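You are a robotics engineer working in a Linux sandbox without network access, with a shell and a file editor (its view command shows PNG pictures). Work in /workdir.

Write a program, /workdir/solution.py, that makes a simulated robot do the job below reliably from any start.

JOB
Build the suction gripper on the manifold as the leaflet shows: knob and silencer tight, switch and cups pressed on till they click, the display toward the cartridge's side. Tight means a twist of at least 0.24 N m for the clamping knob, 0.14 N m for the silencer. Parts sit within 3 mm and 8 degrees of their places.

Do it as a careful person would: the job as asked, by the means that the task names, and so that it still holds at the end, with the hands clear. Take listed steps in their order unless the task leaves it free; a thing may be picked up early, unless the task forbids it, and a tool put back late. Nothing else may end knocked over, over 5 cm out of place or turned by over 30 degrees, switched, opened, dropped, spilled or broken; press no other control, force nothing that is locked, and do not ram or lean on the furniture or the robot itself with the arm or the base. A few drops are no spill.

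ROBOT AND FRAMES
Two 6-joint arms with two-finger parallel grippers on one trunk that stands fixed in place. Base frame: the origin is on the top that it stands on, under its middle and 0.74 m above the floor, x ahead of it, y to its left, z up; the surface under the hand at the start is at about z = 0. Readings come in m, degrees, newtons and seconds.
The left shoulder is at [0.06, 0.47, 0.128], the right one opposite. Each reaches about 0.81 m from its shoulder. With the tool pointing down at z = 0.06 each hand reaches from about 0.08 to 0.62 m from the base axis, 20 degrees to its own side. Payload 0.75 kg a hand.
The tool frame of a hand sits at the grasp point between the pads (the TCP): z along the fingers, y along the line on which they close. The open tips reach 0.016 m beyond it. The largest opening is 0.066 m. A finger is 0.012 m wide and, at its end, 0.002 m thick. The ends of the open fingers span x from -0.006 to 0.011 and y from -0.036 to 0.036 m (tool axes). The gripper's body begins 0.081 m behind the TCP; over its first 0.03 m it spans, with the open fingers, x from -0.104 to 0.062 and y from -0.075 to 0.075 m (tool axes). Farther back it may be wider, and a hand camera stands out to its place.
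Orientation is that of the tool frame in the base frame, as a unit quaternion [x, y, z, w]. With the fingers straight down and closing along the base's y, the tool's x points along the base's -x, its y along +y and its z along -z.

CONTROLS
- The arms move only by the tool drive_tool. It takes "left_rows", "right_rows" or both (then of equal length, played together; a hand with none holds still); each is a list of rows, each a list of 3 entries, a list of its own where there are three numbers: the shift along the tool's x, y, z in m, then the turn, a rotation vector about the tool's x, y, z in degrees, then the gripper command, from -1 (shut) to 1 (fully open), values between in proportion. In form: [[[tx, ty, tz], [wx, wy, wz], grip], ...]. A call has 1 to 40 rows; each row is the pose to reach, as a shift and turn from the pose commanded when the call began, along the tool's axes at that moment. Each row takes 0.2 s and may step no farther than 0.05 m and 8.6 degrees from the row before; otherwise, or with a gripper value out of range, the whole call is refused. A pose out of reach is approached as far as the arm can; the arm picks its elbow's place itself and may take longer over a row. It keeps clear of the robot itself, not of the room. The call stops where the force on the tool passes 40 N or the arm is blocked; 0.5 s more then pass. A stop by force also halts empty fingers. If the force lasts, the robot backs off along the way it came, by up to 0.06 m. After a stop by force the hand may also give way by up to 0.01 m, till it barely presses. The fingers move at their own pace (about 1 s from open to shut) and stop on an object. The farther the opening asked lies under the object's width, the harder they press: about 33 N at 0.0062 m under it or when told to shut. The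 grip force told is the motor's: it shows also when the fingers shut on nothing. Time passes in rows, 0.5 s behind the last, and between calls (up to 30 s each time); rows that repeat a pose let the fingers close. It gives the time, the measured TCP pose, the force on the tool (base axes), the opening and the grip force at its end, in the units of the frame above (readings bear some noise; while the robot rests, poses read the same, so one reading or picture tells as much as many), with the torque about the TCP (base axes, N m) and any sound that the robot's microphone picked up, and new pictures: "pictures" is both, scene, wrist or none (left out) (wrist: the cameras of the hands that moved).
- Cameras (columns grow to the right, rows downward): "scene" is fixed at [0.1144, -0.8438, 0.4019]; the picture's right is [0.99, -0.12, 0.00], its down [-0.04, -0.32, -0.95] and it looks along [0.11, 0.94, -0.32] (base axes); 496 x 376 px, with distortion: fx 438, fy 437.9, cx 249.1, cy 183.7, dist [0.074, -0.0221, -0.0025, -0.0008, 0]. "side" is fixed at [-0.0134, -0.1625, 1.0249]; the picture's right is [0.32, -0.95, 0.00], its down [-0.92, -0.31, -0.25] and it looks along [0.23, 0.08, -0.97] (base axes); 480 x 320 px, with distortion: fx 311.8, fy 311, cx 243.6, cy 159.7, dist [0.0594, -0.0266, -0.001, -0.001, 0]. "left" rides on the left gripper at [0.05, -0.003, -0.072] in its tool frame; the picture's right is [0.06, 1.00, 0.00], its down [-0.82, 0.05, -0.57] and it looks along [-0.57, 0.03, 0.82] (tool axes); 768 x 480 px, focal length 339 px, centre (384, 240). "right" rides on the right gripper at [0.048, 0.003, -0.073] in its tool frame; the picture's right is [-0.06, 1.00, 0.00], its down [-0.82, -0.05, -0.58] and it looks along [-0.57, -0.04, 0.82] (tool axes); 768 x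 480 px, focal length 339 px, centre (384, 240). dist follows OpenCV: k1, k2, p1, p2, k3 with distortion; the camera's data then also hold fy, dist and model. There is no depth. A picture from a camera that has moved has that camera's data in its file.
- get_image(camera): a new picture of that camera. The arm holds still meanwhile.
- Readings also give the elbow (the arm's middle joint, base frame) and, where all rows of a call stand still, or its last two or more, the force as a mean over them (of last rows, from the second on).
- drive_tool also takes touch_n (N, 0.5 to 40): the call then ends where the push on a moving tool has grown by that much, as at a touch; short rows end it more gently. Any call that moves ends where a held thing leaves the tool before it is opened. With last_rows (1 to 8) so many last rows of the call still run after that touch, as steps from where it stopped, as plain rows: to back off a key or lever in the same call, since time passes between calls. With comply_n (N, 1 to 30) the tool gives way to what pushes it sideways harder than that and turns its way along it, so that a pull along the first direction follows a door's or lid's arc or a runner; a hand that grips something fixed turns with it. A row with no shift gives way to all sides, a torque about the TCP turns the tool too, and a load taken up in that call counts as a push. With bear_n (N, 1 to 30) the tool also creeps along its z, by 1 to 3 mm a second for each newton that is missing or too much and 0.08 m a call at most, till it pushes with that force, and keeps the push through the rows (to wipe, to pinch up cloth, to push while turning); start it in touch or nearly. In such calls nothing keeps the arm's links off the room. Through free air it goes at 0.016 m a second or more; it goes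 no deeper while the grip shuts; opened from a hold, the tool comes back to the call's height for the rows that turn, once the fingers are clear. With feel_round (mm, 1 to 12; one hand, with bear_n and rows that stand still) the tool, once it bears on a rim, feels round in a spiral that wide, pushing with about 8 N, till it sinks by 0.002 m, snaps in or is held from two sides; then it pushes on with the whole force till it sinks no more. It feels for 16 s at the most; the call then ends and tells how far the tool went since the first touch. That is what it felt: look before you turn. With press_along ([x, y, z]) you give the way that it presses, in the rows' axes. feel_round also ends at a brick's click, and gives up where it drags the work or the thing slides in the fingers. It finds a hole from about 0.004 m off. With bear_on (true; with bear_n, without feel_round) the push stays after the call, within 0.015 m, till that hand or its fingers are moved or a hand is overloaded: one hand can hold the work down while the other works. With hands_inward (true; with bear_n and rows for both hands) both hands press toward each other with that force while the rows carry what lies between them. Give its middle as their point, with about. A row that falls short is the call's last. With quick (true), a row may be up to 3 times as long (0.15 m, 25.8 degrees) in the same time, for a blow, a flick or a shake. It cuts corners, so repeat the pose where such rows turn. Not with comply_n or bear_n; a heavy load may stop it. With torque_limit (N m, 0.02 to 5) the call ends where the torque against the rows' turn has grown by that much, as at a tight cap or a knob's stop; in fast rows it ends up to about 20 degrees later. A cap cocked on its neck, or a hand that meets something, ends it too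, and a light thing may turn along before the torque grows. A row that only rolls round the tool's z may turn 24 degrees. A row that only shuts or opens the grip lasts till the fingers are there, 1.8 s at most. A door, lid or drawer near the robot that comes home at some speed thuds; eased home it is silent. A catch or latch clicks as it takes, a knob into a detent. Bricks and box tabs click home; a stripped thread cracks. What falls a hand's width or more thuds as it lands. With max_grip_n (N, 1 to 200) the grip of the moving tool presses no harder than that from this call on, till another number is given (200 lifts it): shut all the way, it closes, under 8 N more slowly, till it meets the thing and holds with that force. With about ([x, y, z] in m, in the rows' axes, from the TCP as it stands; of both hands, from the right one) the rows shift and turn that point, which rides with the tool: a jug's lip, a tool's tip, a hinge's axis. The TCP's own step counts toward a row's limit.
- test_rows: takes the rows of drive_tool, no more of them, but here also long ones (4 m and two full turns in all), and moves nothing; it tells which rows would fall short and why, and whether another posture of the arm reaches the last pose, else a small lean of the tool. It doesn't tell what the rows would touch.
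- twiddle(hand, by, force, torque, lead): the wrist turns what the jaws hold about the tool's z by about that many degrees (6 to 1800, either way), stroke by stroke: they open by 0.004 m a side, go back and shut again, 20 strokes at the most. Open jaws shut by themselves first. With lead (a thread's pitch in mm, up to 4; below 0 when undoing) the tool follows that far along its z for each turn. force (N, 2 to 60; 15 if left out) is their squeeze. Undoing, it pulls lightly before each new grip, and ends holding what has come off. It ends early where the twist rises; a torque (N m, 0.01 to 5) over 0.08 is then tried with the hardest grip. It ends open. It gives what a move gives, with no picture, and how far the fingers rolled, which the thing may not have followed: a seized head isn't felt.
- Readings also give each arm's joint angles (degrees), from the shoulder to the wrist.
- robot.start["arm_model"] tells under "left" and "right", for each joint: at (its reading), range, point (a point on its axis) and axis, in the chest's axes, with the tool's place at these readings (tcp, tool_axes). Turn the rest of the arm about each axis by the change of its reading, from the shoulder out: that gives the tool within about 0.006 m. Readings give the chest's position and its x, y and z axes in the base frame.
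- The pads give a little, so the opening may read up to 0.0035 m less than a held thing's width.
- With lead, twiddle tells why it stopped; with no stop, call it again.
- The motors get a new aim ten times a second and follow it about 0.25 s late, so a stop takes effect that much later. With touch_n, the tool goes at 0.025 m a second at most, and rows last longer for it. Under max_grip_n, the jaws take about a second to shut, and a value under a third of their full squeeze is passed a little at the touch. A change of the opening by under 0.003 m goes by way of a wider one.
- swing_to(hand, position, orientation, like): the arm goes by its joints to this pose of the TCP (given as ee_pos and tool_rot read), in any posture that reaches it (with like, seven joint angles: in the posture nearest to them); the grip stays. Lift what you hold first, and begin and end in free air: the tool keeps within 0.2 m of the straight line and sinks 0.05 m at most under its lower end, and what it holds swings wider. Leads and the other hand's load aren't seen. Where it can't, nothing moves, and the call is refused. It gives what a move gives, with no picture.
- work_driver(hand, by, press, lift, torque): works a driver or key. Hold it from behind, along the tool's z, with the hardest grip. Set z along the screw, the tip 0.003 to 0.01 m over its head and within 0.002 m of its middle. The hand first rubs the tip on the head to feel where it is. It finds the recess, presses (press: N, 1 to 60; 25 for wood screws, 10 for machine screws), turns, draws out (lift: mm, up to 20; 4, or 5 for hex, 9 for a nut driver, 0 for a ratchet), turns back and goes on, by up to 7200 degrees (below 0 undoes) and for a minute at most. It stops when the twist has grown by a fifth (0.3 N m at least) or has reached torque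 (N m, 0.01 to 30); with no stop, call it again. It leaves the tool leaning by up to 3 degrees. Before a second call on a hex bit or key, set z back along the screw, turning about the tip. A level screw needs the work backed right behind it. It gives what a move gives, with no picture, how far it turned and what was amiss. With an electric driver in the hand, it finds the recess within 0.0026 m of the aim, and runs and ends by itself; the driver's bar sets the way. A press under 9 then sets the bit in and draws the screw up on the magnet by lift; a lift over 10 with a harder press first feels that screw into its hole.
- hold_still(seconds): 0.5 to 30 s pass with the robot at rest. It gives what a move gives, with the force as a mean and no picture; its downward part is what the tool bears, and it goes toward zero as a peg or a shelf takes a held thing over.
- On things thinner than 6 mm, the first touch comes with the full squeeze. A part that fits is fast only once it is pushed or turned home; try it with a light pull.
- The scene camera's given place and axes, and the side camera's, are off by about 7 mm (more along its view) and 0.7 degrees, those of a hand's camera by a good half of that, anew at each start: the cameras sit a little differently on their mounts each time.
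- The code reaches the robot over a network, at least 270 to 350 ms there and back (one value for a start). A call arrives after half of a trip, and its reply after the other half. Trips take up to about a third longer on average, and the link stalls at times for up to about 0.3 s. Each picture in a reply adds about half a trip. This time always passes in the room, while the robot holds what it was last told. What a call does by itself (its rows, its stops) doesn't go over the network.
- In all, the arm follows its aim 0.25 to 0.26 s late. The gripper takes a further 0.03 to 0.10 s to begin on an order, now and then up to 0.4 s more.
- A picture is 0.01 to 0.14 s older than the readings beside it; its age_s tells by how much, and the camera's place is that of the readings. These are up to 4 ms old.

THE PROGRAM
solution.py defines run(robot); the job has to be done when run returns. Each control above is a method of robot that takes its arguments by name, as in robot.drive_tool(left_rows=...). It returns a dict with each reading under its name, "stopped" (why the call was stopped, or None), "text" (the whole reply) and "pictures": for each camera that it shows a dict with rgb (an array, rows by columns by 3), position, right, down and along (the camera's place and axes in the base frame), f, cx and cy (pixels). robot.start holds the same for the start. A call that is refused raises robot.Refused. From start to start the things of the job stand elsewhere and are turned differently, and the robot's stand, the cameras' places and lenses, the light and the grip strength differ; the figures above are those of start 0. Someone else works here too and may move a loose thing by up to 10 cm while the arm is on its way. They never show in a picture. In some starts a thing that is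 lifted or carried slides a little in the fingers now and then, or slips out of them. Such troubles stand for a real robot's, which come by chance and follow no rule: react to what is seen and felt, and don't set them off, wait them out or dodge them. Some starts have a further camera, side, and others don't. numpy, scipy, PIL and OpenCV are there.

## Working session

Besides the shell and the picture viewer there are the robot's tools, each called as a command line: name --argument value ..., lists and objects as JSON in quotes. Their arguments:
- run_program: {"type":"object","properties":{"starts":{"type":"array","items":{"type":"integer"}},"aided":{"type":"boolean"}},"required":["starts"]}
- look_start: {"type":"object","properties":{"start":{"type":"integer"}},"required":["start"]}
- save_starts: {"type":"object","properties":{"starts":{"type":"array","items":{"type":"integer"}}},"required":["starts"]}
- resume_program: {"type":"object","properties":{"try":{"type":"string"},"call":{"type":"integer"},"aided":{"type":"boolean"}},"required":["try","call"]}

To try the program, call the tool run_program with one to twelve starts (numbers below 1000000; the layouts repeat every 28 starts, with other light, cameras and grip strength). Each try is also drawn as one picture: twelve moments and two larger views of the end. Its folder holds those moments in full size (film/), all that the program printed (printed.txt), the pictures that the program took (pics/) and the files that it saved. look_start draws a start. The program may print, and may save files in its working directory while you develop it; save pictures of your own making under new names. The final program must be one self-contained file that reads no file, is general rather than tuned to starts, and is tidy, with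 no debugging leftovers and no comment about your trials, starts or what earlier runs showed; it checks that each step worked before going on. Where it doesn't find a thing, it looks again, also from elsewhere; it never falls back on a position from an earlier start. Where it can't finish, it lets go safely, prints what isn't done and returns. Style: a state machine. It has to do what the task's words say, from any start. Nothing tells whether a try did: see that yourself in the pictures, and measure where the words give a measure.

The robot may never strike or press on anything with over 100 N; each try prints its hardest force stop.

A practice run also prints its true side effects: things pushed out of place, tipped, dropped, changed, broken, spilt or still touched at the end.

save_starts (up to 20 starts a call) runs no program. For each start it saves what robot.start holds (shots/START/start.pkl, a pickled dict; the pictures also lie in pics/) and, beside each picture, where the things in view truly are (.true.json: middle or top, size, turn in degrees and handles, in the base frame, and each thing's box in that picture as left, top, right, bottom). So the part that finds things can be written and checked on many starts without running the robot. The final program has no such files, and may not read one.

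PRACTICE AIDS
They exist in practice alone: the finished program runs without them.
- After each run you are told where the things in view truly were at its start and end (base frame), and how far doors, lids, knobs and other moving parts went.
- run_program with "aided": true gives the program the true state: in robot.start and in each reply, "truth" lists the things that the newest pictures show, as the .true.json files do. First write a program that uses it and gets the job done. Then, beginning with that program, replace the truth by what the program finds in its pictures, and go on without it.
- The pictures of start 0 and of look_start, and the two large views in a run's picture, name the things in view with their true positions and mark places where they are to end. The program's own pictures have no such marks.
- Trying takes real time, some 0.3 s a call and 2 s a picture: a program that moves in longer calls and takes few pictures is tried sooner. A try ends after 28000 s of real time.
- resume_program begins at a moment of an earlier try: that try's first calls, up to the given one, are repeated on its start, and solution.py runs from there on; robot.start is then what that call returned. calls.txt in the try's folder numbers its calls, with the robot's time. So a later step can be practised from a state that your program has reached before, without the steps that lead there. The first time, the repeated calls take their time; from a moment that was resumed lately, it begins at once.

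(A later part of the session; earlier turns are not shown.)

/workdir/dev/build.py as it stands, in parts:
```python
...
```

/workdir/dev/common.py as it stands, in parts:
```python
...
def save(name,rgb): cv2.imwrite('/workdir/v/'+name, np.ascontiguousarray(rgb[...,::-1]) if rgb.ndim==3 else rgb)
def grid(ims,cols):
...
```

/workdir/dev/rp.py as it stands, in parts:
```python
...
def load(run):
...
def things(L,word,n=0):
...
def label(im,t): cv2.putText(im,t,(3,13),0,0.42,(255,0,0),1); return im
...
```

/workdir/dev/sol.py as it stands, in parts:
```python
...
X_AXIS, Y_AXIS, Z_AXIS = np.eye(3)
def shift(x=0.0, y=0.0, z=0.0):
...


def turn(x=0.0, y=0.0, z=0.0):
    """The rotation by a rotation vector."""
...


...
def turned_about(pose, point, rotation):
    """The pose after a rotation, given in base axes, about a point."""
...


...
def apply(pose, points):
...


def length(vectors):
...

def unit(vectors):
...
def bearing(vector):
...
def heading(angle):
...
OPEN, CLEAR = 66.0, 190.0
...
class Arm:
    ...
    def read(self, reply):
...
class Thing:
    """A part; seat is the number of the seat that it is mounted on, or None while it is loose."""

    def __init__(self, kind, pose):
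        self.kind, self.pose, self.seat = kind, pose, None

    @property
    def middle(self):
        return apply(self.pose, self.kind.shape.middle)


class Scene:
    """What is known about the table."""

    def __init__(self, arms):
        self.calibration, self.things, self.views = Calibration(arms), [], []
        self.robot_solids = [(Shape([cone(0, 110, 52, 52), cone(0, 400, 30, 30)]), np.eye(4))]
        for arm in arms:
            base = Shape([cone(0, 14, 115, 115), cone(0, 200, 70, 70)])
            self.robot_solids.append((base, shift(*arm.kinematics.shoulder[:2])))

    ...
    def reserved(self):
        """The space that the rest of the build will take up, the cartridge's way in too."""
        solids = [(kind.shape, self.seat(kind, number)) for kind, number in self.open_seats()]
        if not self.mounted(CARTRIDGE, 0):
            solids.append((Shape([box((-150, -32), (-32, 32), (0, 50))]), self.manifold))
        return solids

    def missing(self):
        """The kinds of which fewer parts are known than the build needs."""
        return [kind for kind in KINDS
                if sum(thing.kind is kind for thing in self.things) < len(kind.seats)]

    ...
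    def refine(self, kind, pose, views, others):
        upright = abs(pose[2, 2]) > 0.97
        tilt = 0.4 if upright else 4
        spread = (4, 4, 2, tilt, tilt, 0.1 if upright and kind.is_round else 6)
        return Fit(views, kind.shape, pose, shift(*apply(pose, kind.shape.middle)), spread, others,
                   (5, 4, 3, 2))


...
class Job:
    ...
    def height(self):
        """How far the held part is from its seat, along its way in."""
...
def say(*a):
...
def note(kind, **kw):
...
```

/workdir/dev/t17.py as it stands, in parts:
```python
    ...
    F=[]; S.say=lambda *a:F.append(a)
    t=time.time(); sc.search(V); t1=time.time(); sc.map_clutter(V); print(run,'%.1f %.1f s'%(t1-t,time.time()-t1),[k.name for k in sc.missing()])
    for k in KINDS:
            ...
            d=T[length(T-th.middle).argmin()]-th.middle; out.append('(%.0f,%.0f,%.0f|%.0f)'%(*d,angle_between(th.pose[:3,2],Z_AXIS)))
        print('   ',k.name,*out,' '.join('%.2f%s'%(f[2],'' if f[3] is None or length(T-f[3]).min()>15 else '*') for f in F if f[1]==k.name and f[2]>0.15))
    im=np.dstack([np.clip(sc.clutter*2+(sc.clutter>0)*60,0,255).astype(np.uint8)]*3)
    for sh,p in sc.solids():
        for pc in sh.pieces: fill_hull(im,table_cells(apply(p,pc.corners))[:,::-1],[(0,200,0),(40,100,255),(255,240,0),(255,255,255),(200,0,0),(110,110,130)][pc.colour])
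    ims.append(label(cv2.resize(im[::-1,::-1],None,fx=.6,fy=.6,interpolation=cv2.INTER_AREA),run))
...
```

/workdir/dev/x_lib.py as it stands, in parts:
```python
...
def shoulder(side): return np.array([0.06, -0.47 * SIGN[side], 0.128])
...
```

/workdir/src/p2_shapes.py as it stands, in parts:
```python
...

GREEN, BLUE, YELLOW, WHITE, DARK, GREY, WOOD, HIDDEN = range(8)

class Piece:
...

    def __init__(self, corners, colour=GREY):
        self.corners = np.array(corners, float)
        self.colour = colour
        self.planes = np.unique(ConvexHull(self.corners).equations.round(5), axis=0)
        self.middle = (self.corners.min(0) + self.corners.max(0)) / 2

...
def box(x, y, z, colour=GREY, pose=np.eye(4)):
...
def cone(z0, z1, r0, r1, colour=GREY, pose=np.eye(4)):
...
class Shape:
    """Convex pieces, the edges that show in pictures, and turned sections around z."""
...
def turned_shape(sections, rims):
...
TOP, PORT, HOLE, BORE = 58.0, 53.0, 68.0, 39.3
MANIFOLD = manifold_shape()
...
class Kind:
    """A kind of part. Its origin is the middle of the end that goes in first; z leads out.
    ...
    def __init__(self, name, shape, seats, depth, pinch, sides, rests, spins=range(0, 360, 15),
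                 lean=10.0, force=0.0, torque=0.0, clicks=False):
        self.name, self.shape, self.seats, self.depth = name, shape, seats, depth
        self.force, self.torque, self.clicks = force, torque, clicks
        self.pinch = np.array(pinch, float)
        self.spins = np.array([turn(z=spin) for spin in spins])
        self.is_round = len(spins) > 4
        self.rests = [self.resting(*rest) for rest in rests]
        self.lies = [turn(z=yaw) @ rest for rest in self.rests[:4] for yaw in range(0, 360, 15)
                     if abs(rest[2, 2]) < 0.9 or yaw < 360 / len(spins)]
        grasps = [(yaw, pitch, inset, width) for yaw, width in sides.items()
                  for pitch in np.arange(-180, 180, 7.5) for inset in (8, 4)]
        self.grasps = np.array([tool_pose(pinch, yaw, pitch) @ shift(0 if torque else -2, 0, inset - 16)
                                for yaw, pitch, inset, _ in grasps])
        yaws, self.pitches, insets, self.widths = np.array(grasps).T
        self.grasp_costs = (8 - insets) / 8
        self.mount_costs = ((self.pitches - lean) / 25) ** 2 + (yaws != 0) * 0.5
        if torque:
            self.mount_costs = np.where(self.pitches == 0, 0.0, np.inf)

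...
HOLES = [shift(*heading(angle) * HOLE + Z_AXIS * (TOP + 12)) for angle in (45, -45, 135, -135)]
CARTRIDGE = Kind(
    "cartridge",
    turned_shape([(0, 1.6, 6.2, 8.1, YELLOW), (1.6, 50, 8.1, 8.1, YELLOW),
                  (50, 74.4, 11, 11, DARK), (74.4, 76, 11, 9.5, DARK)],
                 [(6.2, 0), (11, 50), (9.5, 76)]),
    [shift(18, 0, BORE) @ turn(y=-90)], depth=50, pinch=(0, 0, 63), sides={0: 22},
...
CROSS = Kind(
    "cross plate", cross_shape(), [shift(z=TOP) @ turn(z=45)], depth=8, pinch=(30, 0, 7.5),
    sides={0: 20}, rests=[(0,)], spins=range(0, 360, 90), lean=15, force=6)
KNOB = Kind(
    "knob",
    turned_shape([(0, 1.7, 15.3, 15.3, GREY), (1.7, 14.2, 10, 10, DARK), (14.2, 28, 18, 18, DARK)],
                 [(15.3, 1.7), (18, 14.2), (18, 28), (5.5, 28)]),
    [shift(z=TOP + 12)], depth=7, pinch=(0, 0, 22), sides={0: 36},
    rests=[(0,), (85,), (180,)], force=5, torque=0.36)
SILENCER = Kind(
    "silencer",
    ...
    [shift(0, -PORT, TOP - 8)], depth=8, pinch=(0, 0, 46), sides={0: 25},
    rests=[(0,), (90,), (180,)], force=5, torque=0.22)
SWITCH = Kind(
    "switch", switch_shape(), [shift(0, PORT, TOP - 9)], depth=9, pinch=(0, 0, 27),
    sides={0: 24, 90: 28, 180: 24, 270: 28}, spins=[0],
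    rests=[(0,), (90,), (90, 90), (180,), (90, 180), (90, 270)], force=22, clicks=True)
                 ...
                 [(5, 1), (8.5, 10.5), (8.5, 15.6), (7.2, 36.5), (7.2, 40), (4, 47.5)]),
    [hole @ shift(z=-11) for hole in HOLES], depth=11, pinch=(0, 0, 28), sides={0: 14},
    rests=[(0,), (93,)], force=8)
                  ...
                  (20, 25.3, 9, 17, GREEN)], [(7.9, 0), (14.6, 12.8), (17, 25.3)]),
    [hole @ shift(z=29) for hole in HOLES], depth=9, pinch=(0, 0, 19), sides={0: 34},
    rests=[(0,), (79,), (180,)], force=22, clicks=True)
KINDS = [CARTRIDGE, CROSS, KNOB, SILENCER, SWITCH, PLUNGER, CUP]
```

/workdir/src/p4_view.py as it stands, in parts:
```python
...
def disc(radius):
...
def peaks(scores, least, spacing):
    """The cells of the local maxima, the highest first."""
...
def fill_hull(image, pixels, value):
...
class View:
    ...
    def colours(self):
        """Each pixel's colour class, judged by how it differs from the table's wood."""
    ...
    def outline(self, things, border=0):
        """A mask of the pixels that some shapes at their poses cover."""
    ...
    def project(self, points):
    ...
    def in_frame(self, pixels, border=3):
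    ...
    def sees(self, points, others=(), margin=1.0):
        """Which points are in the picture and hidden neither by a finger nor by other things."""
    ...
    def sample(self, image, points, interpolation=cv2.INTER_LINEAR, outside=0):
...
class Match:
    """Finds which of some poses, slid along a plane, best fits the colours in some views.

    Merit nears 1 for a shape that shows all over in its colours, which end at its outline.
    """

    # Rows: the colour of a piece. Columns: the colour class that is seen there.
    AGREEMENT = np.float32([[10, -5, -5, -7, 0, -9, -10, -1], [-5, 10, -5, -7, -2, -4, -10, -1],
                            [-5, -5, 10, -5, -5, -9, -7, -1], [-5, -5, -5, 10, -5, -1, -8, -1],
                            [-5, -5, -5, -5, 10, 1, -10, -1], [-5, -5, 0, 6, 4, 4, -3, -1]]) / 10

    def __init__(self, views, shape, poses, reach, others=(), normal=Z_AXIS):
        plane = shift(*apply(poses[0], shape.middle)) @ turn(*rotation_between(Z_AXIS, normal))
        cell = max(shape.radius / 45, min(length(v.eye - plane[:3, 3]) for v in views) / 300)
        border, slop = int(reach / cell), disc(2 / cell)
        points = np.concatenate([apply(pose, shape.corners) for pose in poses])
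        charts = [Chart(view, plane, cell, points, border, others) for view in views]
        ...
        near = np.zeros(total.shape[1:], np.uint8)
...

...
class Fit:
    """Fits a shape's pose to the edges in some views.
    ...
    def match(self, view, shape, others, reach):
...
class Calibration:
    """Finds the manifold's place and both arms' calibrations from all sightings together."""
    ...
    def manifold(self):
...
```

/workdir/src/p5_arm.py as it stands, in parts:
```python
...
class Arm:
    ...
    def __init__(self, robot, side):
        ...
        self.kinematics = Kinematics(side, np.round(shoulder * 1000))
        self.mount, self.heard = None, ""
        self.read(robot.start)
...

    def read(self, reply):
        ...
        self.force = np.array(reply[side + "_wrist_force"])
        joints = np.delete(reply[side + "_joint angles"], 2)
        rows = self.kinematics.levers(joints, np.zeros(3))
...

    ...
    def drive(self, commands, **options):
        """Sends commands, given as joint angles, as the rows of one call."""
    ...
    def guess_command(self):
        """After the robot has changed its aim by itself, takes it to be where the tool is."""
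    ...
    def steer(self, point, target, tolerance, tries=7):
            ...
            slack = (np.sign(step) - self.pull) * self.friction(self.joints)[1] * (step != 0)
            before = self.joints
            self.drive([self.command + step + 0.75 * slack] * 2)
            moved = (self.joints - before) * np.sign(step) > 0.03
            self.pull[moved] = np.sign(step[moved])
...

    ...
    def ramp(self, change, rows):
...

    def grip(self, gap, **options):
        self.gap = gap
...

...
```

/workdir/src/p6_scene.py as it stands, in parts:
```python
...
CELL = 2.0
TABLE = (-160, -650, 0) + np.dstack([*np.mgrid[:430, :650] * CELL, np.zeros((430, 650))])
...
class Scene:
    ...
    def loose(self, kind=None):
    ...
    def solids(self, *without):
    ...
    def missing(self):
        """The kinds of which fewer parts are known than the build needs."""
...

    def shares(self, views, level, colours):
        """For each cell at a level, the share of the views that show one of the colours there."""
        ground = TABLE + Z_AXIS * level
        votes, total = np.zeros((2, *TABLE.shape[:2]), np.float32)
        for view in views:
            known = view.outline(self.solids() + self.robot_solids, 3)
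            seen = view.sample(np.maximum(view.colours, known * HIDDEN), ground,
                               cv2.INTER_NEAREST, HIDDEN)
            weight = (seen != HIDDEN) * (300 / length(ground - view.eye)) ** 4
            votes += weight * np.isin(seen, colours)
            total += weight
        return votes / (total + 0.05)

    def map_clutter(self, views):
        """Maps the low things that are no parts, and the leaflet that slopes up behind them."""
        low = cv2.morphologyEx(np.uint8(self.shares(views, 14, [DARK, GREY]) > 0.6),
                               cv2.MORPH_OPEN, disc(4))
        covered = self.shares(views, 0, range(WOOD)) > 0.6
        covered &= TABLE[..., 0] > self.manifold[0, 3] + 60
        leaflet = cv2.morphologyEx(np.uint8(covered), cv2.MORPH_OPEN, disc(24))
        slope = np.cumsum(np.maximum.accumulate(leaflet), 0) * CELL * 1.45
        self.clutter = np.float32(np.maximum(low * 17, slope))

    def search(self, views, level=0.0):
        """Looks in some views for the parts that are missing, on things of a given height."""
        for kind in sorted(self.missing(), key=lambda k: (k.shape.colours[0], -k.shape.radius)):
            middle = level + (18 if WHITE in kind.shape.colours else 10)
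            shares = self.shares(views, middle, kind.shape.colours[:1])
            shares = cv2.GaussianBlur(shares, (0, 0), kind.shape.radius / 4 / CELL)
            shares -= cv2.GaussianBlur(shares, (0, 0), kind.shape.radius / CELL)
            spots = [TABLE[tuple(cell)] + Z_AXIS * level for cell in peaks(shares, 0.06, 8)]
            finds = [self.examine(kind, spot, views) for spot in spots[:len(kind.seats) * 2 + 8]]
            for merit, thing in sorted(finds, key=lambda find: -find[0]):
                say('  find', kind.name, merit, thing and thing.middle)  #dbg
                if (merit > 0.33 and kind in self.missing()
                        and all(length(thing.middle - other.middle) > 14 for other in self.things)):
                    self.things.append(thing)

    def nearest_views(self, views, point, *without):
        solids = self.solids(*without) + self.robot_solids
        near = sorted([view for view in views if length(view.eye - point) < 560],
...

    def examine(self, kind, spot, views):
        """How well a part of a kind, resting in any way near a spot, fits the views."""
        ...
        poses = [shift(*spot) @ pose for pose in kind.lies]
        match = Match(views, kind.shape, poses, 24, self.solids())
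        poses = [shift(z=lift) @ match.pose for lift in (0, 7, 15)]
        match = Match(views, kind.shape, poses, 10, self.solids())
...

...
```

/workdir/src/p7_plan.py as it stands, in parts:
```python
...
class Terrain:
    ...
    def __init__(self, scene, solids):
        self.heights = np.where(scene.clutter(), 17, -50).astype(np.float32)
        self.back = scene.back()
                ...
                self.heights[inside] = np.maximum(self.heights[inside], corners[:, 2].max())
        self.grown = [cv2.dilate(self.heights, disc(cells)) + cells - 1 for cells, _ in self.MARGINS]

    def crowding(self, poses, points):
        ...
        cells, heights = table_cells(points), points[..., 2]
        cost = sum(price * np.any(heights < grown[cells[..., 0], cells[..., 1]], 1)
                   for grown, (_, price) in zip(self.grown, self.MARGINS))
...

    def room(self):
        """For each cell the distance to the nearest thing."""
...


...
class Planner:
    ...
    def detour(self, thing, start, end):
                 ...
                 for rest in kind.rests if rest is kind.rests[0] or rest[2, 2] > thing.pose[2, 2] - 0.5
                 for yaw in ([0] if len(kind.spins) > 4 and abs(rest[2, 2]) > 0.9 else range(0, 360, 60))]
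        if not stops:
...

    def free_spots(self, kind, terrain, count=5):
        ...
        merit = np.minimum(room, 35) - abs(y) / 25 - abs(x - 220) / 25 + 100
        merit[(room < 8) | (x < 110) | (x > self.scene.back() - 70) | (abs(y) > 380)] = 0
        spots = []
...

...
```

View /workdir/v/a.png

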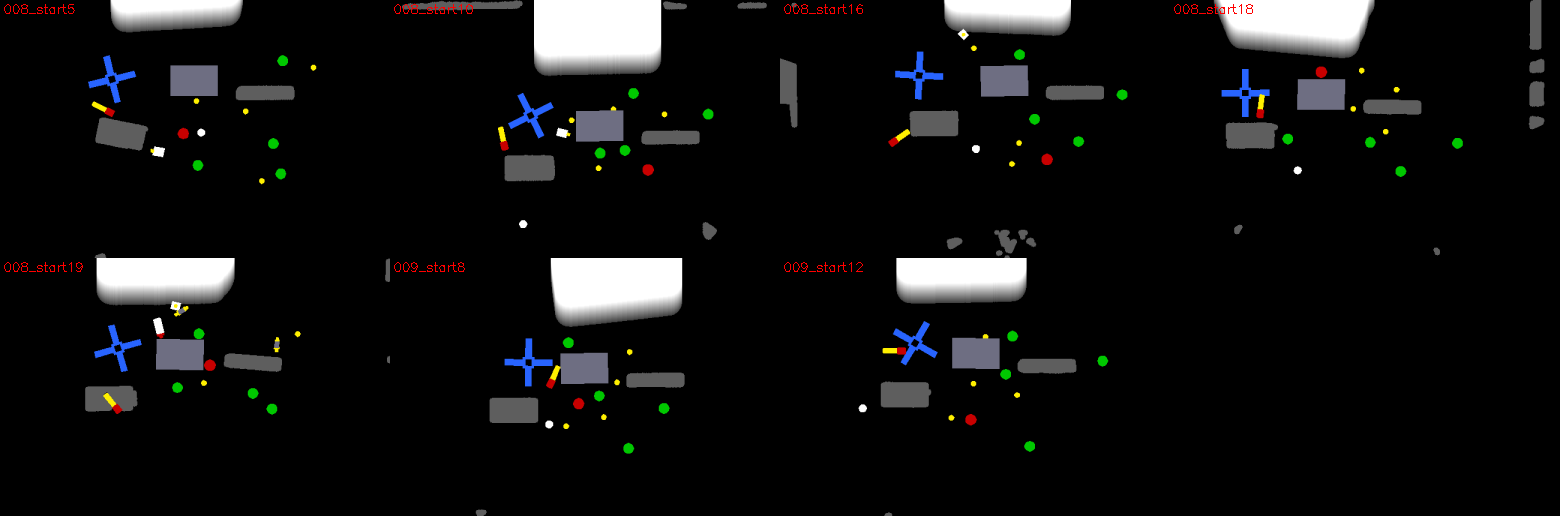

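```bash
cd /workdir && cat > dev/ed.py <<'E'
def sub(f,a,b,n=1):
    f='/workdir/src/'+f if '/' not in f else f
    s=open(f).read(); assert a in s,(f,a); open(f,'w').write(s.replace(a,b) if n==0 else s.replace(a,b,n))
def between(f,a,b,new):
    "replace from the start of a up to the start of b (None: end of file)"
    f='/workdir/src/'+f if '/' not in f else f
    s=open(f).read(); i=s.index(a); j=len(s) if b is None else s.index(b,i+1); open(f,'w').write(s[:i]+new+s[j:])
E
cd dev && python3 - <<'E'
from ed import *
sub('p2_shapes.py','GREEN, BLUE, YELLOW, WHITE, DARK','GREEN, BLUE, WHITE, YELLOW, DARK')
between('p4_view.py','    AGREEMENT = ','    def __init__','''    AGREEMENT = np.float32([[10, -5, -7, -5, 0, -9, -10, -1], [-5, 10, -7, -5, -2, -4, -10, -1],
                            [-5, -5, 10, -5, -5, -1, -8, -1], [-5, -5, -3, 10, -5, -9, -6, -1],
                            [-5, -5, -5, -5, 10, 1, -10, -1], [-5, -5, 8, 0, 5, 5, -2, -1]]) / 10

''')
between('p6_scene.py','    def shares(','    def nearest_views','''    def shares(self, views, level, colours):
        """For each cell at a level, the share of the views that show one of the colours there."""
        ground = np.float32(TABLE + Z_AXIS * level)
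        votes, total = np.zeros((2, *TABLE.shape[:2]), np.float32)
        for view in views:
            known = view.outline(self.solids() + self.robot_solids, 3)
            seen = view.sample(np.maximum(view.colours, known * HIDDEN), ground,
                               cv2.INTER_NEAREST, HIDDEN)
            weight = (seen != HIDDEN) * (300 / length(ground - view.eye)) ** 4
            votes += weight * np.isin(seen, colours)
            total += weight
        return votes / (total + 0.05)

    def map_leaflet(self, views):
        """The leaflet is the big thing behind the manifold; it slopes up from its front edge."""
        covered = self.shares(views, 0, range(WOOD)) > 0.6
        covered &= TABLE[..., 0] > self.manifold[0, 3] + 60
        leaflet = cv2.morphologyEx(np.uint8(covered), cv2.MORPH_OPEN, np.ones((21, 51)))
        self.leaflet = np.cumsum(np.maximum.accumulate(leaflet), 0) * CELL * 1.45

    def map_clutter(self, views):
        """Maps the holders, and whatever else is low and no known part."""
        covered = self.shares(views, 14, range(WOOD)) > 0.6
        self.clutter = cv2.morphologyEx(np.uint8(covered), cv2.MORPH_OPEN, disc(4)) * 17.0

    def search(self, views, level=0.0):
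        """Looks in some views for the parts that are missing, on things of a given height."""
        for colour in sorted({kind.shape.colours[0] for kind in self.missing()}):
            kinds = [kind for kind in self.missing() if kind.shape.colours[0] == colour]
            size = min(kind.shape.radius for kind in kinds) / CELL
            shares = self.shares(views, level + (18 if colour == WHITE else 10), [colour])
            shares = np.subtract(*[cv2.GaussianBlur(shares, (0, 0), s) for s in (size / 4, size)])
            cells = peaks(shares * (self.leaflet < 10), 0.04, 9)[:10]
            finds = [self.examine(kind, TABLE[tuple(cell)] + Z_AXIS * level, views)
                     for cell in cells for kind in kinds]
            for merit, thing in sorted(finds, key=lambda find: -find[0]):
                thing and say('  find', thing.kind.name, merit, thing.middle)  #dbg
                if (merit > (0.5 if colour in (WHITE, DARK) else 0.28) and thing.kind in self.missing()
                        and all(length(thing.middle - other.middle) > 17 for other in self.things)):
                    self.things.append(thing)

''')
sub('p6_scene.py','''        match = Match(views, kind.shape, poses, 24, self.solids())
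''','''        match = Match(views[:3], kind.shape, poses, 24, self.solids())
        if match.merit < 0.05:
            return 0.0, None
''')
sub('/workdir/dev/t17.py','t=time.time(); sc.search','t=time.time(); sc.map_leaflet(V); sc.search')
sub('/workdir/dev/t17.py','(255,240,0),(255,255,255)','(255,255,255),(255,240,0)')
sub('/workdir/dev/t17.py',"    im=np.dstack","    sc.clutter=np.maximum(sc.clutter,sc.leaflet); pickle.dump([(t.kind.name,t.pose) for t in sc.things],open(f'/tmp/{run}.pkl','wb'))\n    im=np.dstack")
sub('/workdir/dev/t17.py',"f[2]>0.15))","f[2]>0.2),[t for t in T if all(length(th.middle-t)>15 for th in sc.loose(k))] or '')")
E
python3 build.py; python3 -m cProfile -s tottime t17.py 008_start16 | head -28;  python3 t17.py 008_start19 008_start18 009_start8 009_start12 008_start5 008_start10 | grep -v 'cup\|cross\|cartr'
```

```text
1649 lines
008_start16 29.0 1.0 s []
    cartridge (4,0,-2|88) 0.66* 
    cross plate (2,0,-1|0) 0.64* 
    knob (0,0,1|0) 0.79* 0.38 
    silencer (2,0,-1|0) 0.84* 0.43 0.28 0.27 0.26 0.22 
    switch (1,-0,0|0) 0.88* 0.46 0.35 0.32 0.30 0.26 0.22 
    plunger (-0,-2,0|0) (0,0,-1|0) (0,-0,-1|0) (-2,-0,0|0) 0.61* 0.59* 0.53* 0.52* 0.44 0.40* 
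    cup (0,-1,0|0) (0,-1,-0|0) (-2,-1,0|0) (-2,-0,1|0) 0.98* 0.97* 0.95* 0.94* 0.41* 
         3493421 function calls (3478788 primitive calls) in 31.742 seconds

   Ordered by: internal time

   ncalls  tottime  percall  cumtime  percall filename:lineno(function)
     5427   13.601    0.003   13.601    0.003 {matchTemplate}
    14000    3.125    0.000    3.125    0.000 sol.py:515(project)
   177578    2.155    0.000    2.155    0.000 {method 'reduce' of 'numpy.ufunc' objects}
    60204    1.633    0.000    2.374    0.000 sol.py:106(hides)
        7    1.552    0.222    7.286    1.041 sol.py:1047(shares)
      271    1.096    0.004   16.107    0.059 sol.py:623(scores)
   137318    0.797    0.000    0.836    0.000 sol.py:52(apply)
    32310    0.541    0.000    2.006    0.000 _linalg.py:2623(norm)
       53    0.539    0.010    0.539    0.010 {imdecode}
    29000    0.400    0.000    0.655    0.000 sol.py:581(cast)
     8201    0.314    0.000    0.314    0.000 {dilate}
    21596    0.253    0.000    0.533    0.000 _linalg.py:557(inv)
       32    0.253    0.008    0.398    0.012 sol.py:494(colours)
      271    0.242    0.001    1.307    0.005 sol.py:566(__init__)
     2751    0.218    0.000    0.218    0.000 {remap}
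008_start19 22.2 0.9 s []
    knob (2,1,2|0) 0.88* 0.36 0.22 
    silencer (2,1,-1|89) 0.85* 0.72 0.34 0.34 0.25 0.22 0.21 
    switch (-221,1085,12|90) 0.81 0.81* 0.63 0.35 0.27 [array([280., 420.,  22.])]
    plunger (2,2,0|94) (3,1,1|0) (2,1,1|95) (3,1,-0|0) 0.57* 0.55* 0.53* 0.52* 0.51* 0.47* 0.39 
008_start18 28.9 1.0 s []
    knob (-4,6,1|0) 0.87* 0.38 0.38 0.36 0.27 0.25 0.24 0.23 
    silencer (-5,4,-0|0) 0.82* 0.29 0.25 
    switch (-6,5,2|0) 0.65 0.57* 0.29 0.23 0.21 0.20 
    plunger (-3,5,-2|0) (-2,4,-2|0) (-1,5,-3|0) (-3,5,0|0) 0.61* 0.59* 0.59* 0.51* 0.49* 0.29 
009_start8 30.8 0.9 s []
    knob (-1,-1,1|0) 0.85* 
    silencer (-1,-1,-1|0) 0.82* 0.26 0.25 0.22 0.22 
    switch (-2,-1,0|0) 0.85* 0.65 0.29 0.24 0.23 
    plunger (-2,-1,-1|0) (-3,-0,0|1) (-2,0,-1|0) (-1,-0,-1|0) 0.66* 0.66* 0.62* 0.60* 0.39 
009_start12 28.3 1.0 s []
    knob (-1,2,-0|1) 0.70* 
    silencer (-3,1,-2|0) 0.86* 0.35 0.31 0.30 0.25 0.23 
    switch (-1,3,1|1) 0.82* 0.64 0.49 0.40 0.36 0.24 0.22 
    plunger (-0,4,1|0) (-0,3,-1|0) (-2,2,-1|0) (-1,4,-1|1) 0.74* 0.55* 0.53* 0.52* 0.47* 0.46 
008_start5 29.1 0.9 s []
    knob (-1,-0,-0|1) 0.70* 0.22 
    silencer (1,-0,0|0) 0.81* 0.53 0.24 0.23 0.23 0.21 
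    switch (1,1,-0|89) 0.80* 0.61 0.42 0.28 0.25 0.23 0.21 0.20 
    plunger (-0,-1,0|0) (-0,-1,-2|0) (-1,-2,-1|0) (-1,-1,-4|0) 0.58* 0.45* 0.43* 0.41 0.41* 0.33* 
008_start10 24.5 1.2 s []
    knob (-0,0,0|1) 0.72* 0.40 0.25 
    silencer (5,0,1|0) 0.69* 0.35 0.30 0.28 0.23 0.22 
    switch (1,1,-1|91) 0.69 0.65* 0.52 0.35 0.22 0.21 
    plunger (1,0,0|0) (2,-0,-0|0) (1,1,-1|1) (-1,0,-1|1) 0.71* 0.64* 0.57* 0.55* 0.33 
```

```bash
cd /workdir/dev && cat > t18.py <<'E'
from rp import *
import sys
ims=[]
for run in ['008_start5','008_start10','008_start16','008_start18','008_start19','009_start8','009_start12']:
    L,arms,V,M=load(run); sc=Scene(list(arms.values())); sc.calibration.place=np.r_[M[:2,3],bearing(M[:3,0])]
    pose=[p for n,p in pickle.load(open(f'/tmp/{run}.pkl','rb')) if n=='switch'][0]
    if '19' in run: t=things(L,'switch')[0]; pose=shift(*np.array(t['centre'][:2])*1000-(2,1))@turn(z=t['yaw']+90)
    row=[]
    for spin in (0,180):
        c=[]
        for v in V:
            p=pose@turn(z=spin); mid=apply(p,(-13.8,0,30)); w=-unit(v.eye-mid)@p[:3,0]*(300/length(v.eye-mid))**2
            if w>0.05 and v.sees(mid[None],[(MANIFOLD,M)],5).all() and v.in_frame(v.project(mid),10): c.append((w,v))
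        c=sorted(c,key=lambda x:-x[0])[:6]
        for w,v in c:
            p=sc.refine(SWITCH,pose,[v],[]).pose@turn(z=spin)
            z,y=np.mgrid[45:7:-1/3,-16:16:1/3]; row.append(label(v.sample(v.rgb,apply(p,np.dstack([0*y-13.8,y,z]))),'%.2f %s'%(w,(v.tag or '')[:1])))
        row+=[np.zeros((114,96,3),np.uint8)]*(7-len(c))
    ims+=row
save('a.png',grid(ims,14))
E
python3 t18.py
```

```text
(no output)
```

View /workdir/v/a.png

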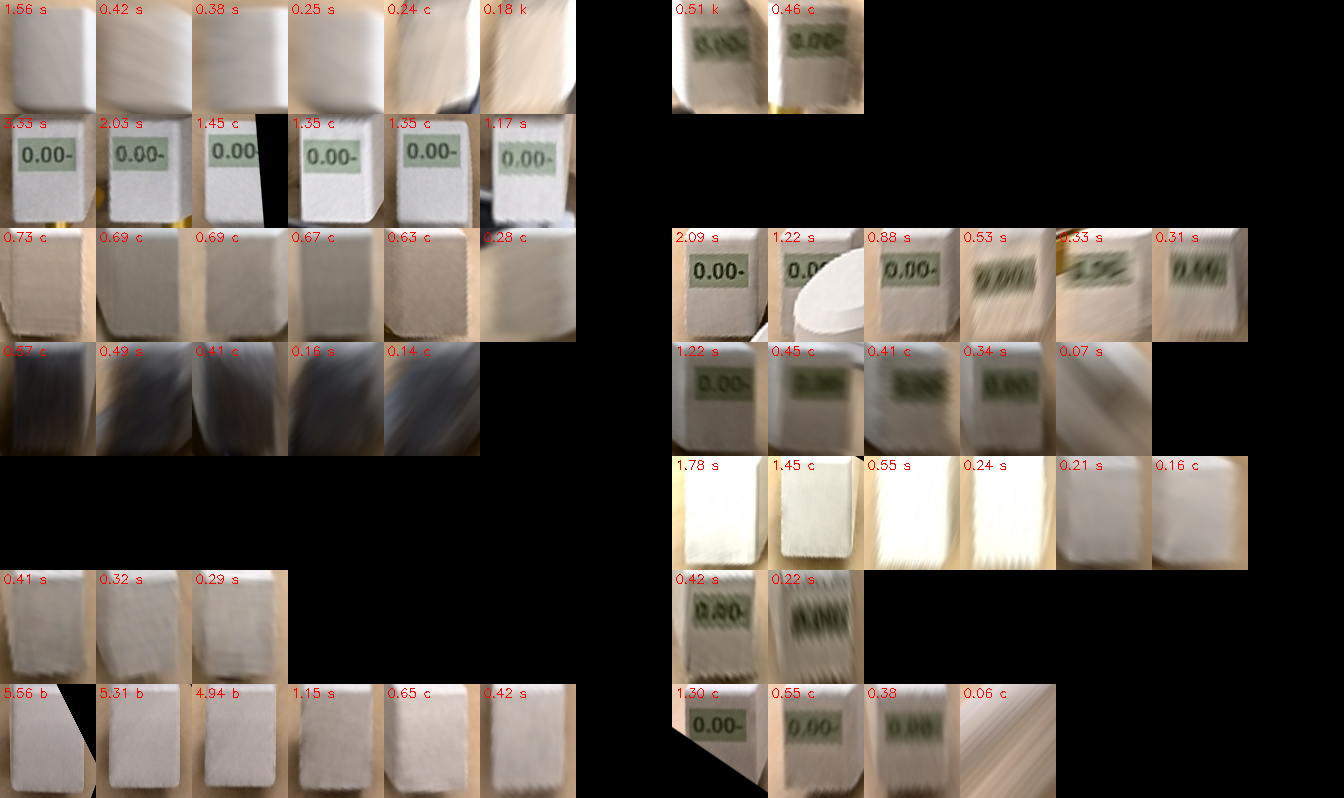

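```bash
cd /workdir/dev && cat > ../src/p6_scene.py <<'E'
# ---------------------------------------------------------------- what stands where

CELL = 2.0
TABLE = (-160, -650, 0) + np.dstack([*np.mgrid[:450, :650] * CELL, np.zeros((450, 650))])


def table_cells(points):
    cells = ((points[..., :2] - TABLE[0, 0, :2]) / CELL + 0.5).astype(np.int32)
    return np.clip(cells, 0, np.array(TABLE.shape[:2], np.int32) - 1)


def table_colour(views):
    ground = TABLE[130:330:4, 100:550:4]
    pixels = [view.sample(view.smooth, ground)[view.sample(np.uint8(view.clear), ground) > 0]
              for view in views]
    return np.float32(np.median(np.concatenate(pixels), 0))


class Thing:
    """A part; seat is the number of the seat that it is mounted on, or None while it is loose."""

    def __init__(self, kind, pose):
        self.kind, self.pose, self.seat = kind, pose, None
        self.side_known = kind is not SWITCH

    @property
    def middle(self):
        return apply(self.pose, self.kind.shape.middle)


class Scene:
    """What is known about the table."""

    def __init__(self, arms):
        self.calibration, self.things = Calibration(arms), []
        self.leaflet, self.clutter = np.zeros((2, *TABLE.shape[:2]))
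        self.robot_solids = [(Shape([cone(0, 110, 52, 52), cone(0, 400, 30, 30)]), np.eye(4))]
        self.in_reach = np.zeros(TABLE.shape[:2], bool)
        for arm in arms:
            foot = shift(*arm.kinematics.shoulder[:2])
            self.robot_solids.append((Shape([cone(0, 14, 108, 108), cone(0, 200, 70, 70)]), foot))
            self.in_reach |= (length(TABLE - foot[:3, 3]) < 700) & (abs(TABLE[..., 1]) < 590)

    @property
    def manifold(self):
        return self.calibration.manifold

    def seat(self, kind, number):
        return self.manifold @ kind.seats[number]

    def mounted(self, kind, number):
        return next((t for t in self.things if t.kind is kind and t.seat == number), None)

    def loose(self, kind=None):
        return [t for t in self.things if t.seat is None and kind in (None, t.kind)]

    def open_seats(self):
        return [(kind, number) for kind in KINDS for number in range(len(kind.seats))
                if not self.mounted(kind, number)]

    def missing(self):
        """The kinds of which fewer parts are known than the build needs."""
        return [kind for kind in KINDS
                if sum(thing.kind is kind for thing in self.things) < len(kind.seats)]

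    def solids(self, *without):
        things = [(t.kind.shape, t.pose) for t in self.things if t not in without]
        return things + ([] if MANIFOLD in without else [(MANIFOLD, self.manifold)])

    def reserved(self):
        """The space that the rest of the build will take up, the cartridge's way in too."""
        solids = [(kind.shape, self.seat(kind, number)) for kind, number in self.open_seats()]
        if not self.mounted(CARTRIDGE, 0):
            solids.append((Shape([box((-150, -32), (-32, 32), (0, 50))]), self.manifold))
        return solids

    def shares(self, views, level, colours):
        """For each cell at a level, the share of the views that show one of the colours there."""
        ground = TABLE + Z_AXIS * level
        votes, total = np.zeros((2, *TABLE.shape[:2]), np.float32)
        for view in views:
            known = view.outline(self.solids() + self.robot_solids, 3)
            colours_seen = np.maximum(view.colours, known * HIDDEN)
            seen = view.sample(colours_seen, ground, cv2.INTER_NEAREST, HIDDEN)
            weight = (seen != HIDDEN) * (300 / length(ground - view.eye)) ** 4
            votes += weight * np.isin(seen, colours)
            total += weight
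        return votes / (total + 0.05)

    def map_leaflet(self, views):
        """The leaflet is the big thing behind the manifold; it slopes up from its front edge."""
        covered = self.shares(views, 0, range(WOOD)) > 0.6
        covered &= TABLE[..., 0] > self.manifold[0, 3] + 60
        leaflet = cv2.morphologyEx(np.uint8(covered), cv2.MORPH_OPEN, np.ones((21, 51)))
        self.leaflet = np.minimum(np.cumsum(np.maximum.accumulate(leaflet), 0) * CELL * 1.9, 270)

    def map_clutter(self, views):
        """Maps the holders, and whatever else is low and no known part."""
        covered = self.shares(views, 14, range(WOOD)) > 0.6
        self.clutter = cv2.morphologyEx(np.uint8(covered), cv2.MORPH_OPEN, disc(4)) * 17.0

    def search(self, views):
        """Looks in some views for the parts that are missing."""
        for colour in sorted({kind.shape.colours[0] for kind in self.missing()}):
            kinds = [kind for kind in self.missing() if kind.shape.colours[0] == colour]
            size = min(kind.shape.radius for kind in kinds) / CELL
            shares = self.shares(views, 18 if colour == WHITE else 10, [colour])
            shares = np.subtract(*[cv2.GaussianBlur(shares, (0, 0), s) for s in (size / 4, size)])
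            finds = []
            for cell in peaks(shares * self.in_reach * (self.leaflet < 10), 0.04, 9)[:10]:
                spot = TABLE[tuple(cell)]
                if len(near := self.nearest_views(views, spot + Z_AXIS * 15)) > 1:
                    finds += [(self.examine(kind, spot, near), kind, near) for kind in kinds]
            for match, kind, near in sorted(finds, key=lambda find: -find[0].merit):
                thing = Thing(kind, match.pose)
                match.merit > 0.2 and say('  find', kind.name, match.merit, thing.middle)  #dbg
                if kind in self.missing() and self.sight(thing, near, 4):
                    self.things.append(thing)

    def nearest_views(self, views, point):
        solids = self.solids() + self.robot_solids
        near = sorted([view for view in views if length(view.eye - point) < 600],
                      key=lambda view: length(view.eye - point))
        points = point + np.r_[heading(np.arange(4) * 90) * 12, [Z_AXIS * 12]]
        return list(itertools.islice((v for v in near if v.sees(points, solids).sum() > 2), 4))

    def examine(self, kind, spot, views):
        """The best Match for a part that rests in any way near a spot, maybe on a low thing."""
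        match = Match(views[:3], kind.shape, shift(*spot) @ kind.lies, 24, self.solids())
        poses = [shift(z=lift) @ match.pose for lift in (0, 7, 15)]
        return Match(views, kind.shape, poses, 10, self.solids())

    def sight(self, thing, views, reach):
        """Corrects a loose thing's pose by some views; tells whether they show it."""
        shape, others = thing.kind.shape, self.solids(thing)
        upright = abs(thing.pose[2, 2]) > 0.97
        yaws = [0] if upright and thing.kind.is_round else [0, -6, 6]
        poses = [turned_about(thing.pose, thing.middle, Z_AXIS * yaw) for yaw in yaws]
        match = Match(views, shape, poses, reach, others)
        tilt = 0.3 if upright and thing.kind is not CROSS else 3
        fit = Fit(views, shape, match.pose, shift(*apply(match.pose, shape.middle)),
                  (3, 3, 1.5, tilt, tilt, max(yaws) + 0.1), others, (6, 4, 3, 2))
        say('sight', thing.kind.name, match.merit, fit.quality, fit.count, apply(match.pose, shape.middle) - thing.middle, fit.twist)  #dbg
        len(views) == 1 and note('view', tag='sight', things=[(thing.kind.name, fit.pose)])  #dbg
        seen = match.merit > (0.45 if shape.colours[0] in (WHITE, DARK) else 0.25)
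        if seen and fit.quality > 0.25:
            thing.pose = fit.pose
        return seen and fit.quality > 0.25

    def find_display(self, switch, views):
        """Turns the switch's pose so that the display lies on the face that shows green."""
        ys, zs = np.meshgrid(np.arange(-7, 8), [28, 30, 32, 34, 14, 16, 18, 20])
        evidence = np.array([0.0, -0.3, 0.0, -0.3])
        for quarter, view in itertools.product(range(4), views):
            pose = switch.pose @ turn(z=90 * quarter)
            patch = apply(pose, np.dstack([0 * ys - 13.8 + quarter % 2 * 2, ys, zs]))
            facing = unit(patch[0, 7] - view.eye) @ pose[:3, 0]
            if facing > 0.15 and view.sees(patch.reshape(-1, 3), self.solids(switch)).all():
                green = np.log(view.sample(view.smooth, patch) + 12.0) @ (-1, 2, -1)
                contrast = (green[:4].mean() - green[4:].mean()) / 0.09 - 1
                evidence[quarter] += facing * np.clip(contrast, -1, 2)
        switch.pose = switch.pose @ turn(z=90 * evidence.argmax())
        switch.side_known = evidence.max() > np.sort(evidence)[-2] + 0.28
        say('display', evidence)  #dbg

    def in_seat(self, thing, views):
        """Whether some views show a part standing where it belongs."""
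        shape, others = thing.kind.shape, self.solids(thing)
        fit = Fit(views, shape, thing.pose, shift(*thing.middle), (2, 2, 2, 0.3, 0.3, 1), others)
        say('in seat', thing.kind.name, fit.quality, fit.count, fit.twist, Match(views, shape, [fit.pose], 3, self.solids(thing, MANIFOLD)).merit)  #dbg
        len(views) == 1 and note('view', tag='check', things=[(thing.kind.name, fit.pose)])  #dbg
        return fit.quality > 0.3 and length(fit.twist[:3]) < 5
E
python3 - <<'E'
from ed import *
sub('p4_view.py','''        cell = max(shape.radius / 45, min(length(v.eye - plane[:3, 3]) for v in views) / 300)
''','''        cell = max(shape.radius / 45, length(views[0].eye - plane[:3, 3]) / 300, reach / 14)
''')
sub('p2_shapes.py','''        self.lies = [turn(z=yaw) @ rest for rest in self.rests[:4] for yaw in range(0, 360, 15)
                     if abs(rest[2, 2]) < 0.9 or yaw < 360 / len(spins)]
''','''        self.lies = np.array([turn(z=yaw) @ rest for rest in self.rests[:4]
                              for yaw in range(0, 360, 15)
                              if abs(rest[2, 2]) < 0.9 or yaw < min(180, 360 / len(spins))])
''')
between('p2_shapes.py','KNOB = Kind(','SILENCER = Kind','''KNOB = Kind(
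    "knob",
    turned_shape([(0, 1.7, 15.3, 15.3, GREY), (1.7, 14.2, 10, 10, DARK), (14.2, 27.3, 18, 18, DARK)],
                 [(15.3, 1.7), (18, 14.2), (18, 27.3), (5.5, 28)]),
    [shift(z=TOP + 12)], depth=7, pinch=(0, 0, 16), sides={0: 36},
    rests=[(0,), (85,), (180,)], force=5, torque=0.34)
''')
sub('p2_shapes.py','[hole @ shift(z=-11) for hole in HOLES], depth=11, pinch=(0, 0, 28)','[hole @ shift(z=-12) for hole in HOLES], depth=11, pinch=(0, 0, 33)')
sub('p2_shapes.py','pinch=(0, 0, 19), sides={0: 34}','pinch=(0, 0, 19), sides={0: 33}')
sub('p2_shapes.py','torque=0.22','torque=0.21')
# arm
sub('p5_arm.py','self.mount, self.heard = None, ""','self.mount, self.wood, self.heard = None, None, ""')
sub('p5_arm.py','''        joints = np.delete(reply''','''        self.torque = np.array(reply[side + "_wrist_torque"]) @ self.read_pose[:3, :3]  #dbg
        joints = np.delete(reply''')
sub('p5_arm.py','''            before = self.joints
            self.drive([self.command + step + 0.75 * slack] * 2)
''','''            before = self.joints
            self.ramp(step * min(0.85, 8 / length(miss)) + slack * (0.75, 0.85, 0.6, 0, 0, 0), 3)
''')
sub('p5_arm.py','''    def grip(self, gap''','''    def roll(self, to, step, **options):
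        """Rolls the wrist to an angle, clockwise counted; tells whether a twist stopped it."""
        angle = np.clip(to - self.kinematics.sign * self.command[5], -39 * step, 39 * step)
        rows = [[[0, 0, 0], [0, 0, float(part)], float(2 * self.gap / OPEN - 1)]
                for part in np.linspace(0, angle, int(abs(angle) / step) + 2)[1:]]
        reply = self.robot.drive_tool(**{self.side + "_rows": rows}, **options)
        self.read(reply)
        self.command = np.r_[self.command[:5], self.command[5] + self.kinematics.sign * angle]
        if reply["stopped"]:
            self.guess_command()
        say('  roll', to, self.kinematics.sign * self.joints[5], reply["stopped"], self.pose[:3, 3], 'T', self.torque, 'F', self.force, self.opening)  #dbg
        return bool(reply["stopped"])

    def grip(self, gap''')
# planner
between('p7_plan.py','        self.heights = np.where','        self.grown','''        self.heights = np.float32(np.maximum(scene.clutter, scene.leaflet))
        self.heights[self.heights == 0] = -50
        for shape, pose in [*solids, *scene.robot_solids]:
            for piece in shape.pieces:
                corners = apply(pose, piece.corners)
                inside = np.zeros(self.heights.shape, np.uint8)
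                inside = fill_hull(inside, table_cells(corners)[:, ::-1], 1) > 0
                self.heights[inside] = np.maximum(self.heights[inside], corners[:, 2].max())
''')
between('p7_plan.py','        cost = sum(price','    def room','''        return sum(price * np.any(heights < grown[cells[..., 0], cells[..., 1]], 1)
                   for grown, (_, price) in zip(self.grown, self.MARGINS))

''')
sub('p7_plan.py','(x > self.scene.back() - 70)','(x > 420)')
sub('p7_plan.py','len(kind.spins) > 4','kind.is_round')
E
grep -v steer ../runs/009_start18/dbg.txt | sed -n '/STATE insert knob/,/STATE reach switch/p' | cut -c1-260 | grep -v 'held\|base\|STATE\|sight'
```

```text
[161 306s] entered [-0.07 -0.18  3.82  0.35 -0.26 -0.19] F [-5.2  4.7  6.4] open 35.2
[162 309s] wiggled [-0.13 -0.23  3.8   0.12  0.02 -0.1 ] F [-5.1  5.8  7. ] open 35.2
[163 312s] wiggled [-0.11 -0.32  3.78  0.07  0.12 -0.1 ] F [-4.6  4.9  6.8] open 35.2
[164 313s] seen [ 0.81  0.44  3.26  1.   -2.18  0.06] F [-6.4  4.4  5.6] open 35.2
[165 373s]    >> twiddle fingers rolled: 720.0 | strokes: 7
[165 373s] screwed [  -2.46   -1.9    -1.28   -8.99   -9.47 -117.01] F [-1.5  1.4 -1.2] open 54.1
[166 424s]    >> twiddle fingers rolled: 720.0 | strokes: 5
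[166 424s] screwed [  -2.6    -2.95   -2.63   -9.08   -9.18 -114.56] F [-0.9  0.2 -2.1] open 52.1
[167 448s]    >> twiddle fingers rolled: 33.0 | strokes: 3 | stopped: the twist at the wrist rose to the torque asked for
[167 448s] screwed [-3.84  1.49 -0.53  2.48  0.94 20.37] F [ 1.4 -0.8 -0.3] open 52.2
[168 450s] let go [-3.77  1.42 -0.53  2.48  0.94 20.37] F [-1.1  0.2 -1. ] open 50.2
[171 454s] TRUTH knob [4. 0. 0.] yaw -30.0 tilt 0
[171 454s] PLAN silencer left seat 0 cost 0.01 [ 0.   48.    0.    0.01] from [126. 227.  33.] to [383.52  92.11  50.  ]
[180 470s] gripped 23.6 25.0
[193 490s] aligned [-1.44 -0.7  10.29 -0.11  0.38  0.29] F [-0.1 -0.8  1.3] open 23.6
[194 491s] entered [-1.24  0.39  6.83 -0.28  0.93  0.3 ] F [-8.1  8.7  5.8] open 23.6
[195 494s] wiggled [-1.48  0.27  6.79 -0.35  1.28  0.19] F [-7.   8.6  9.1] open 23.6
[196 497s] wiggled [-1.29  0.2   6.68 -0.45  1.22  0.28] F [-5.3  5.3  9.1] open 23.6
[197 498s] seen [-0.16  0.4   6.43 -0.35 -0.21  0.3 ] F [-5.3  5.1  8.5] open 23.6
[198 576s]    >> twiddle fingers rolled: 634.0 | strokes: 5
[198 576s] screwed [  -1.42   -0.48    8.03   -4.64   -1.43 -137.68] F [ 2.1 -1.8  1.5] open 65.9
[199 636s]    >> twiddle fingers rolled: 720.0 | strokes: 5
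[199 636s] screwed [  -2.33   -0.8     4.8    -4.88   -1.28 -140.  ] F [ 3.1 -4.1  0.1] open 57.8
[200 674s]    >> twiddle fingers rolled: 130.0 | strokes: 2 | stopped: the grip shut on nothing
[200 674s] screwed [  18.38    7.67    5.15   -4.16   -1.64 -161.47] F [ 3.1 -1.4  0.7] open 0.0
[201 676s] let go [  18.28    7.49    4.95   -4.16   -1.64 -161.47] F [ 1.3 -1.1  1.9] open 39.0
[204 681s] TRUTH silencer [4. 0. 0.] yaw -131.0 tilt 0
[204 681s] PLAN switch left seat 0 cost 5.37 [15.   53.    0.8   4.57] from [403. 249.  22.] to [384.24 198.11  49.  ]
```

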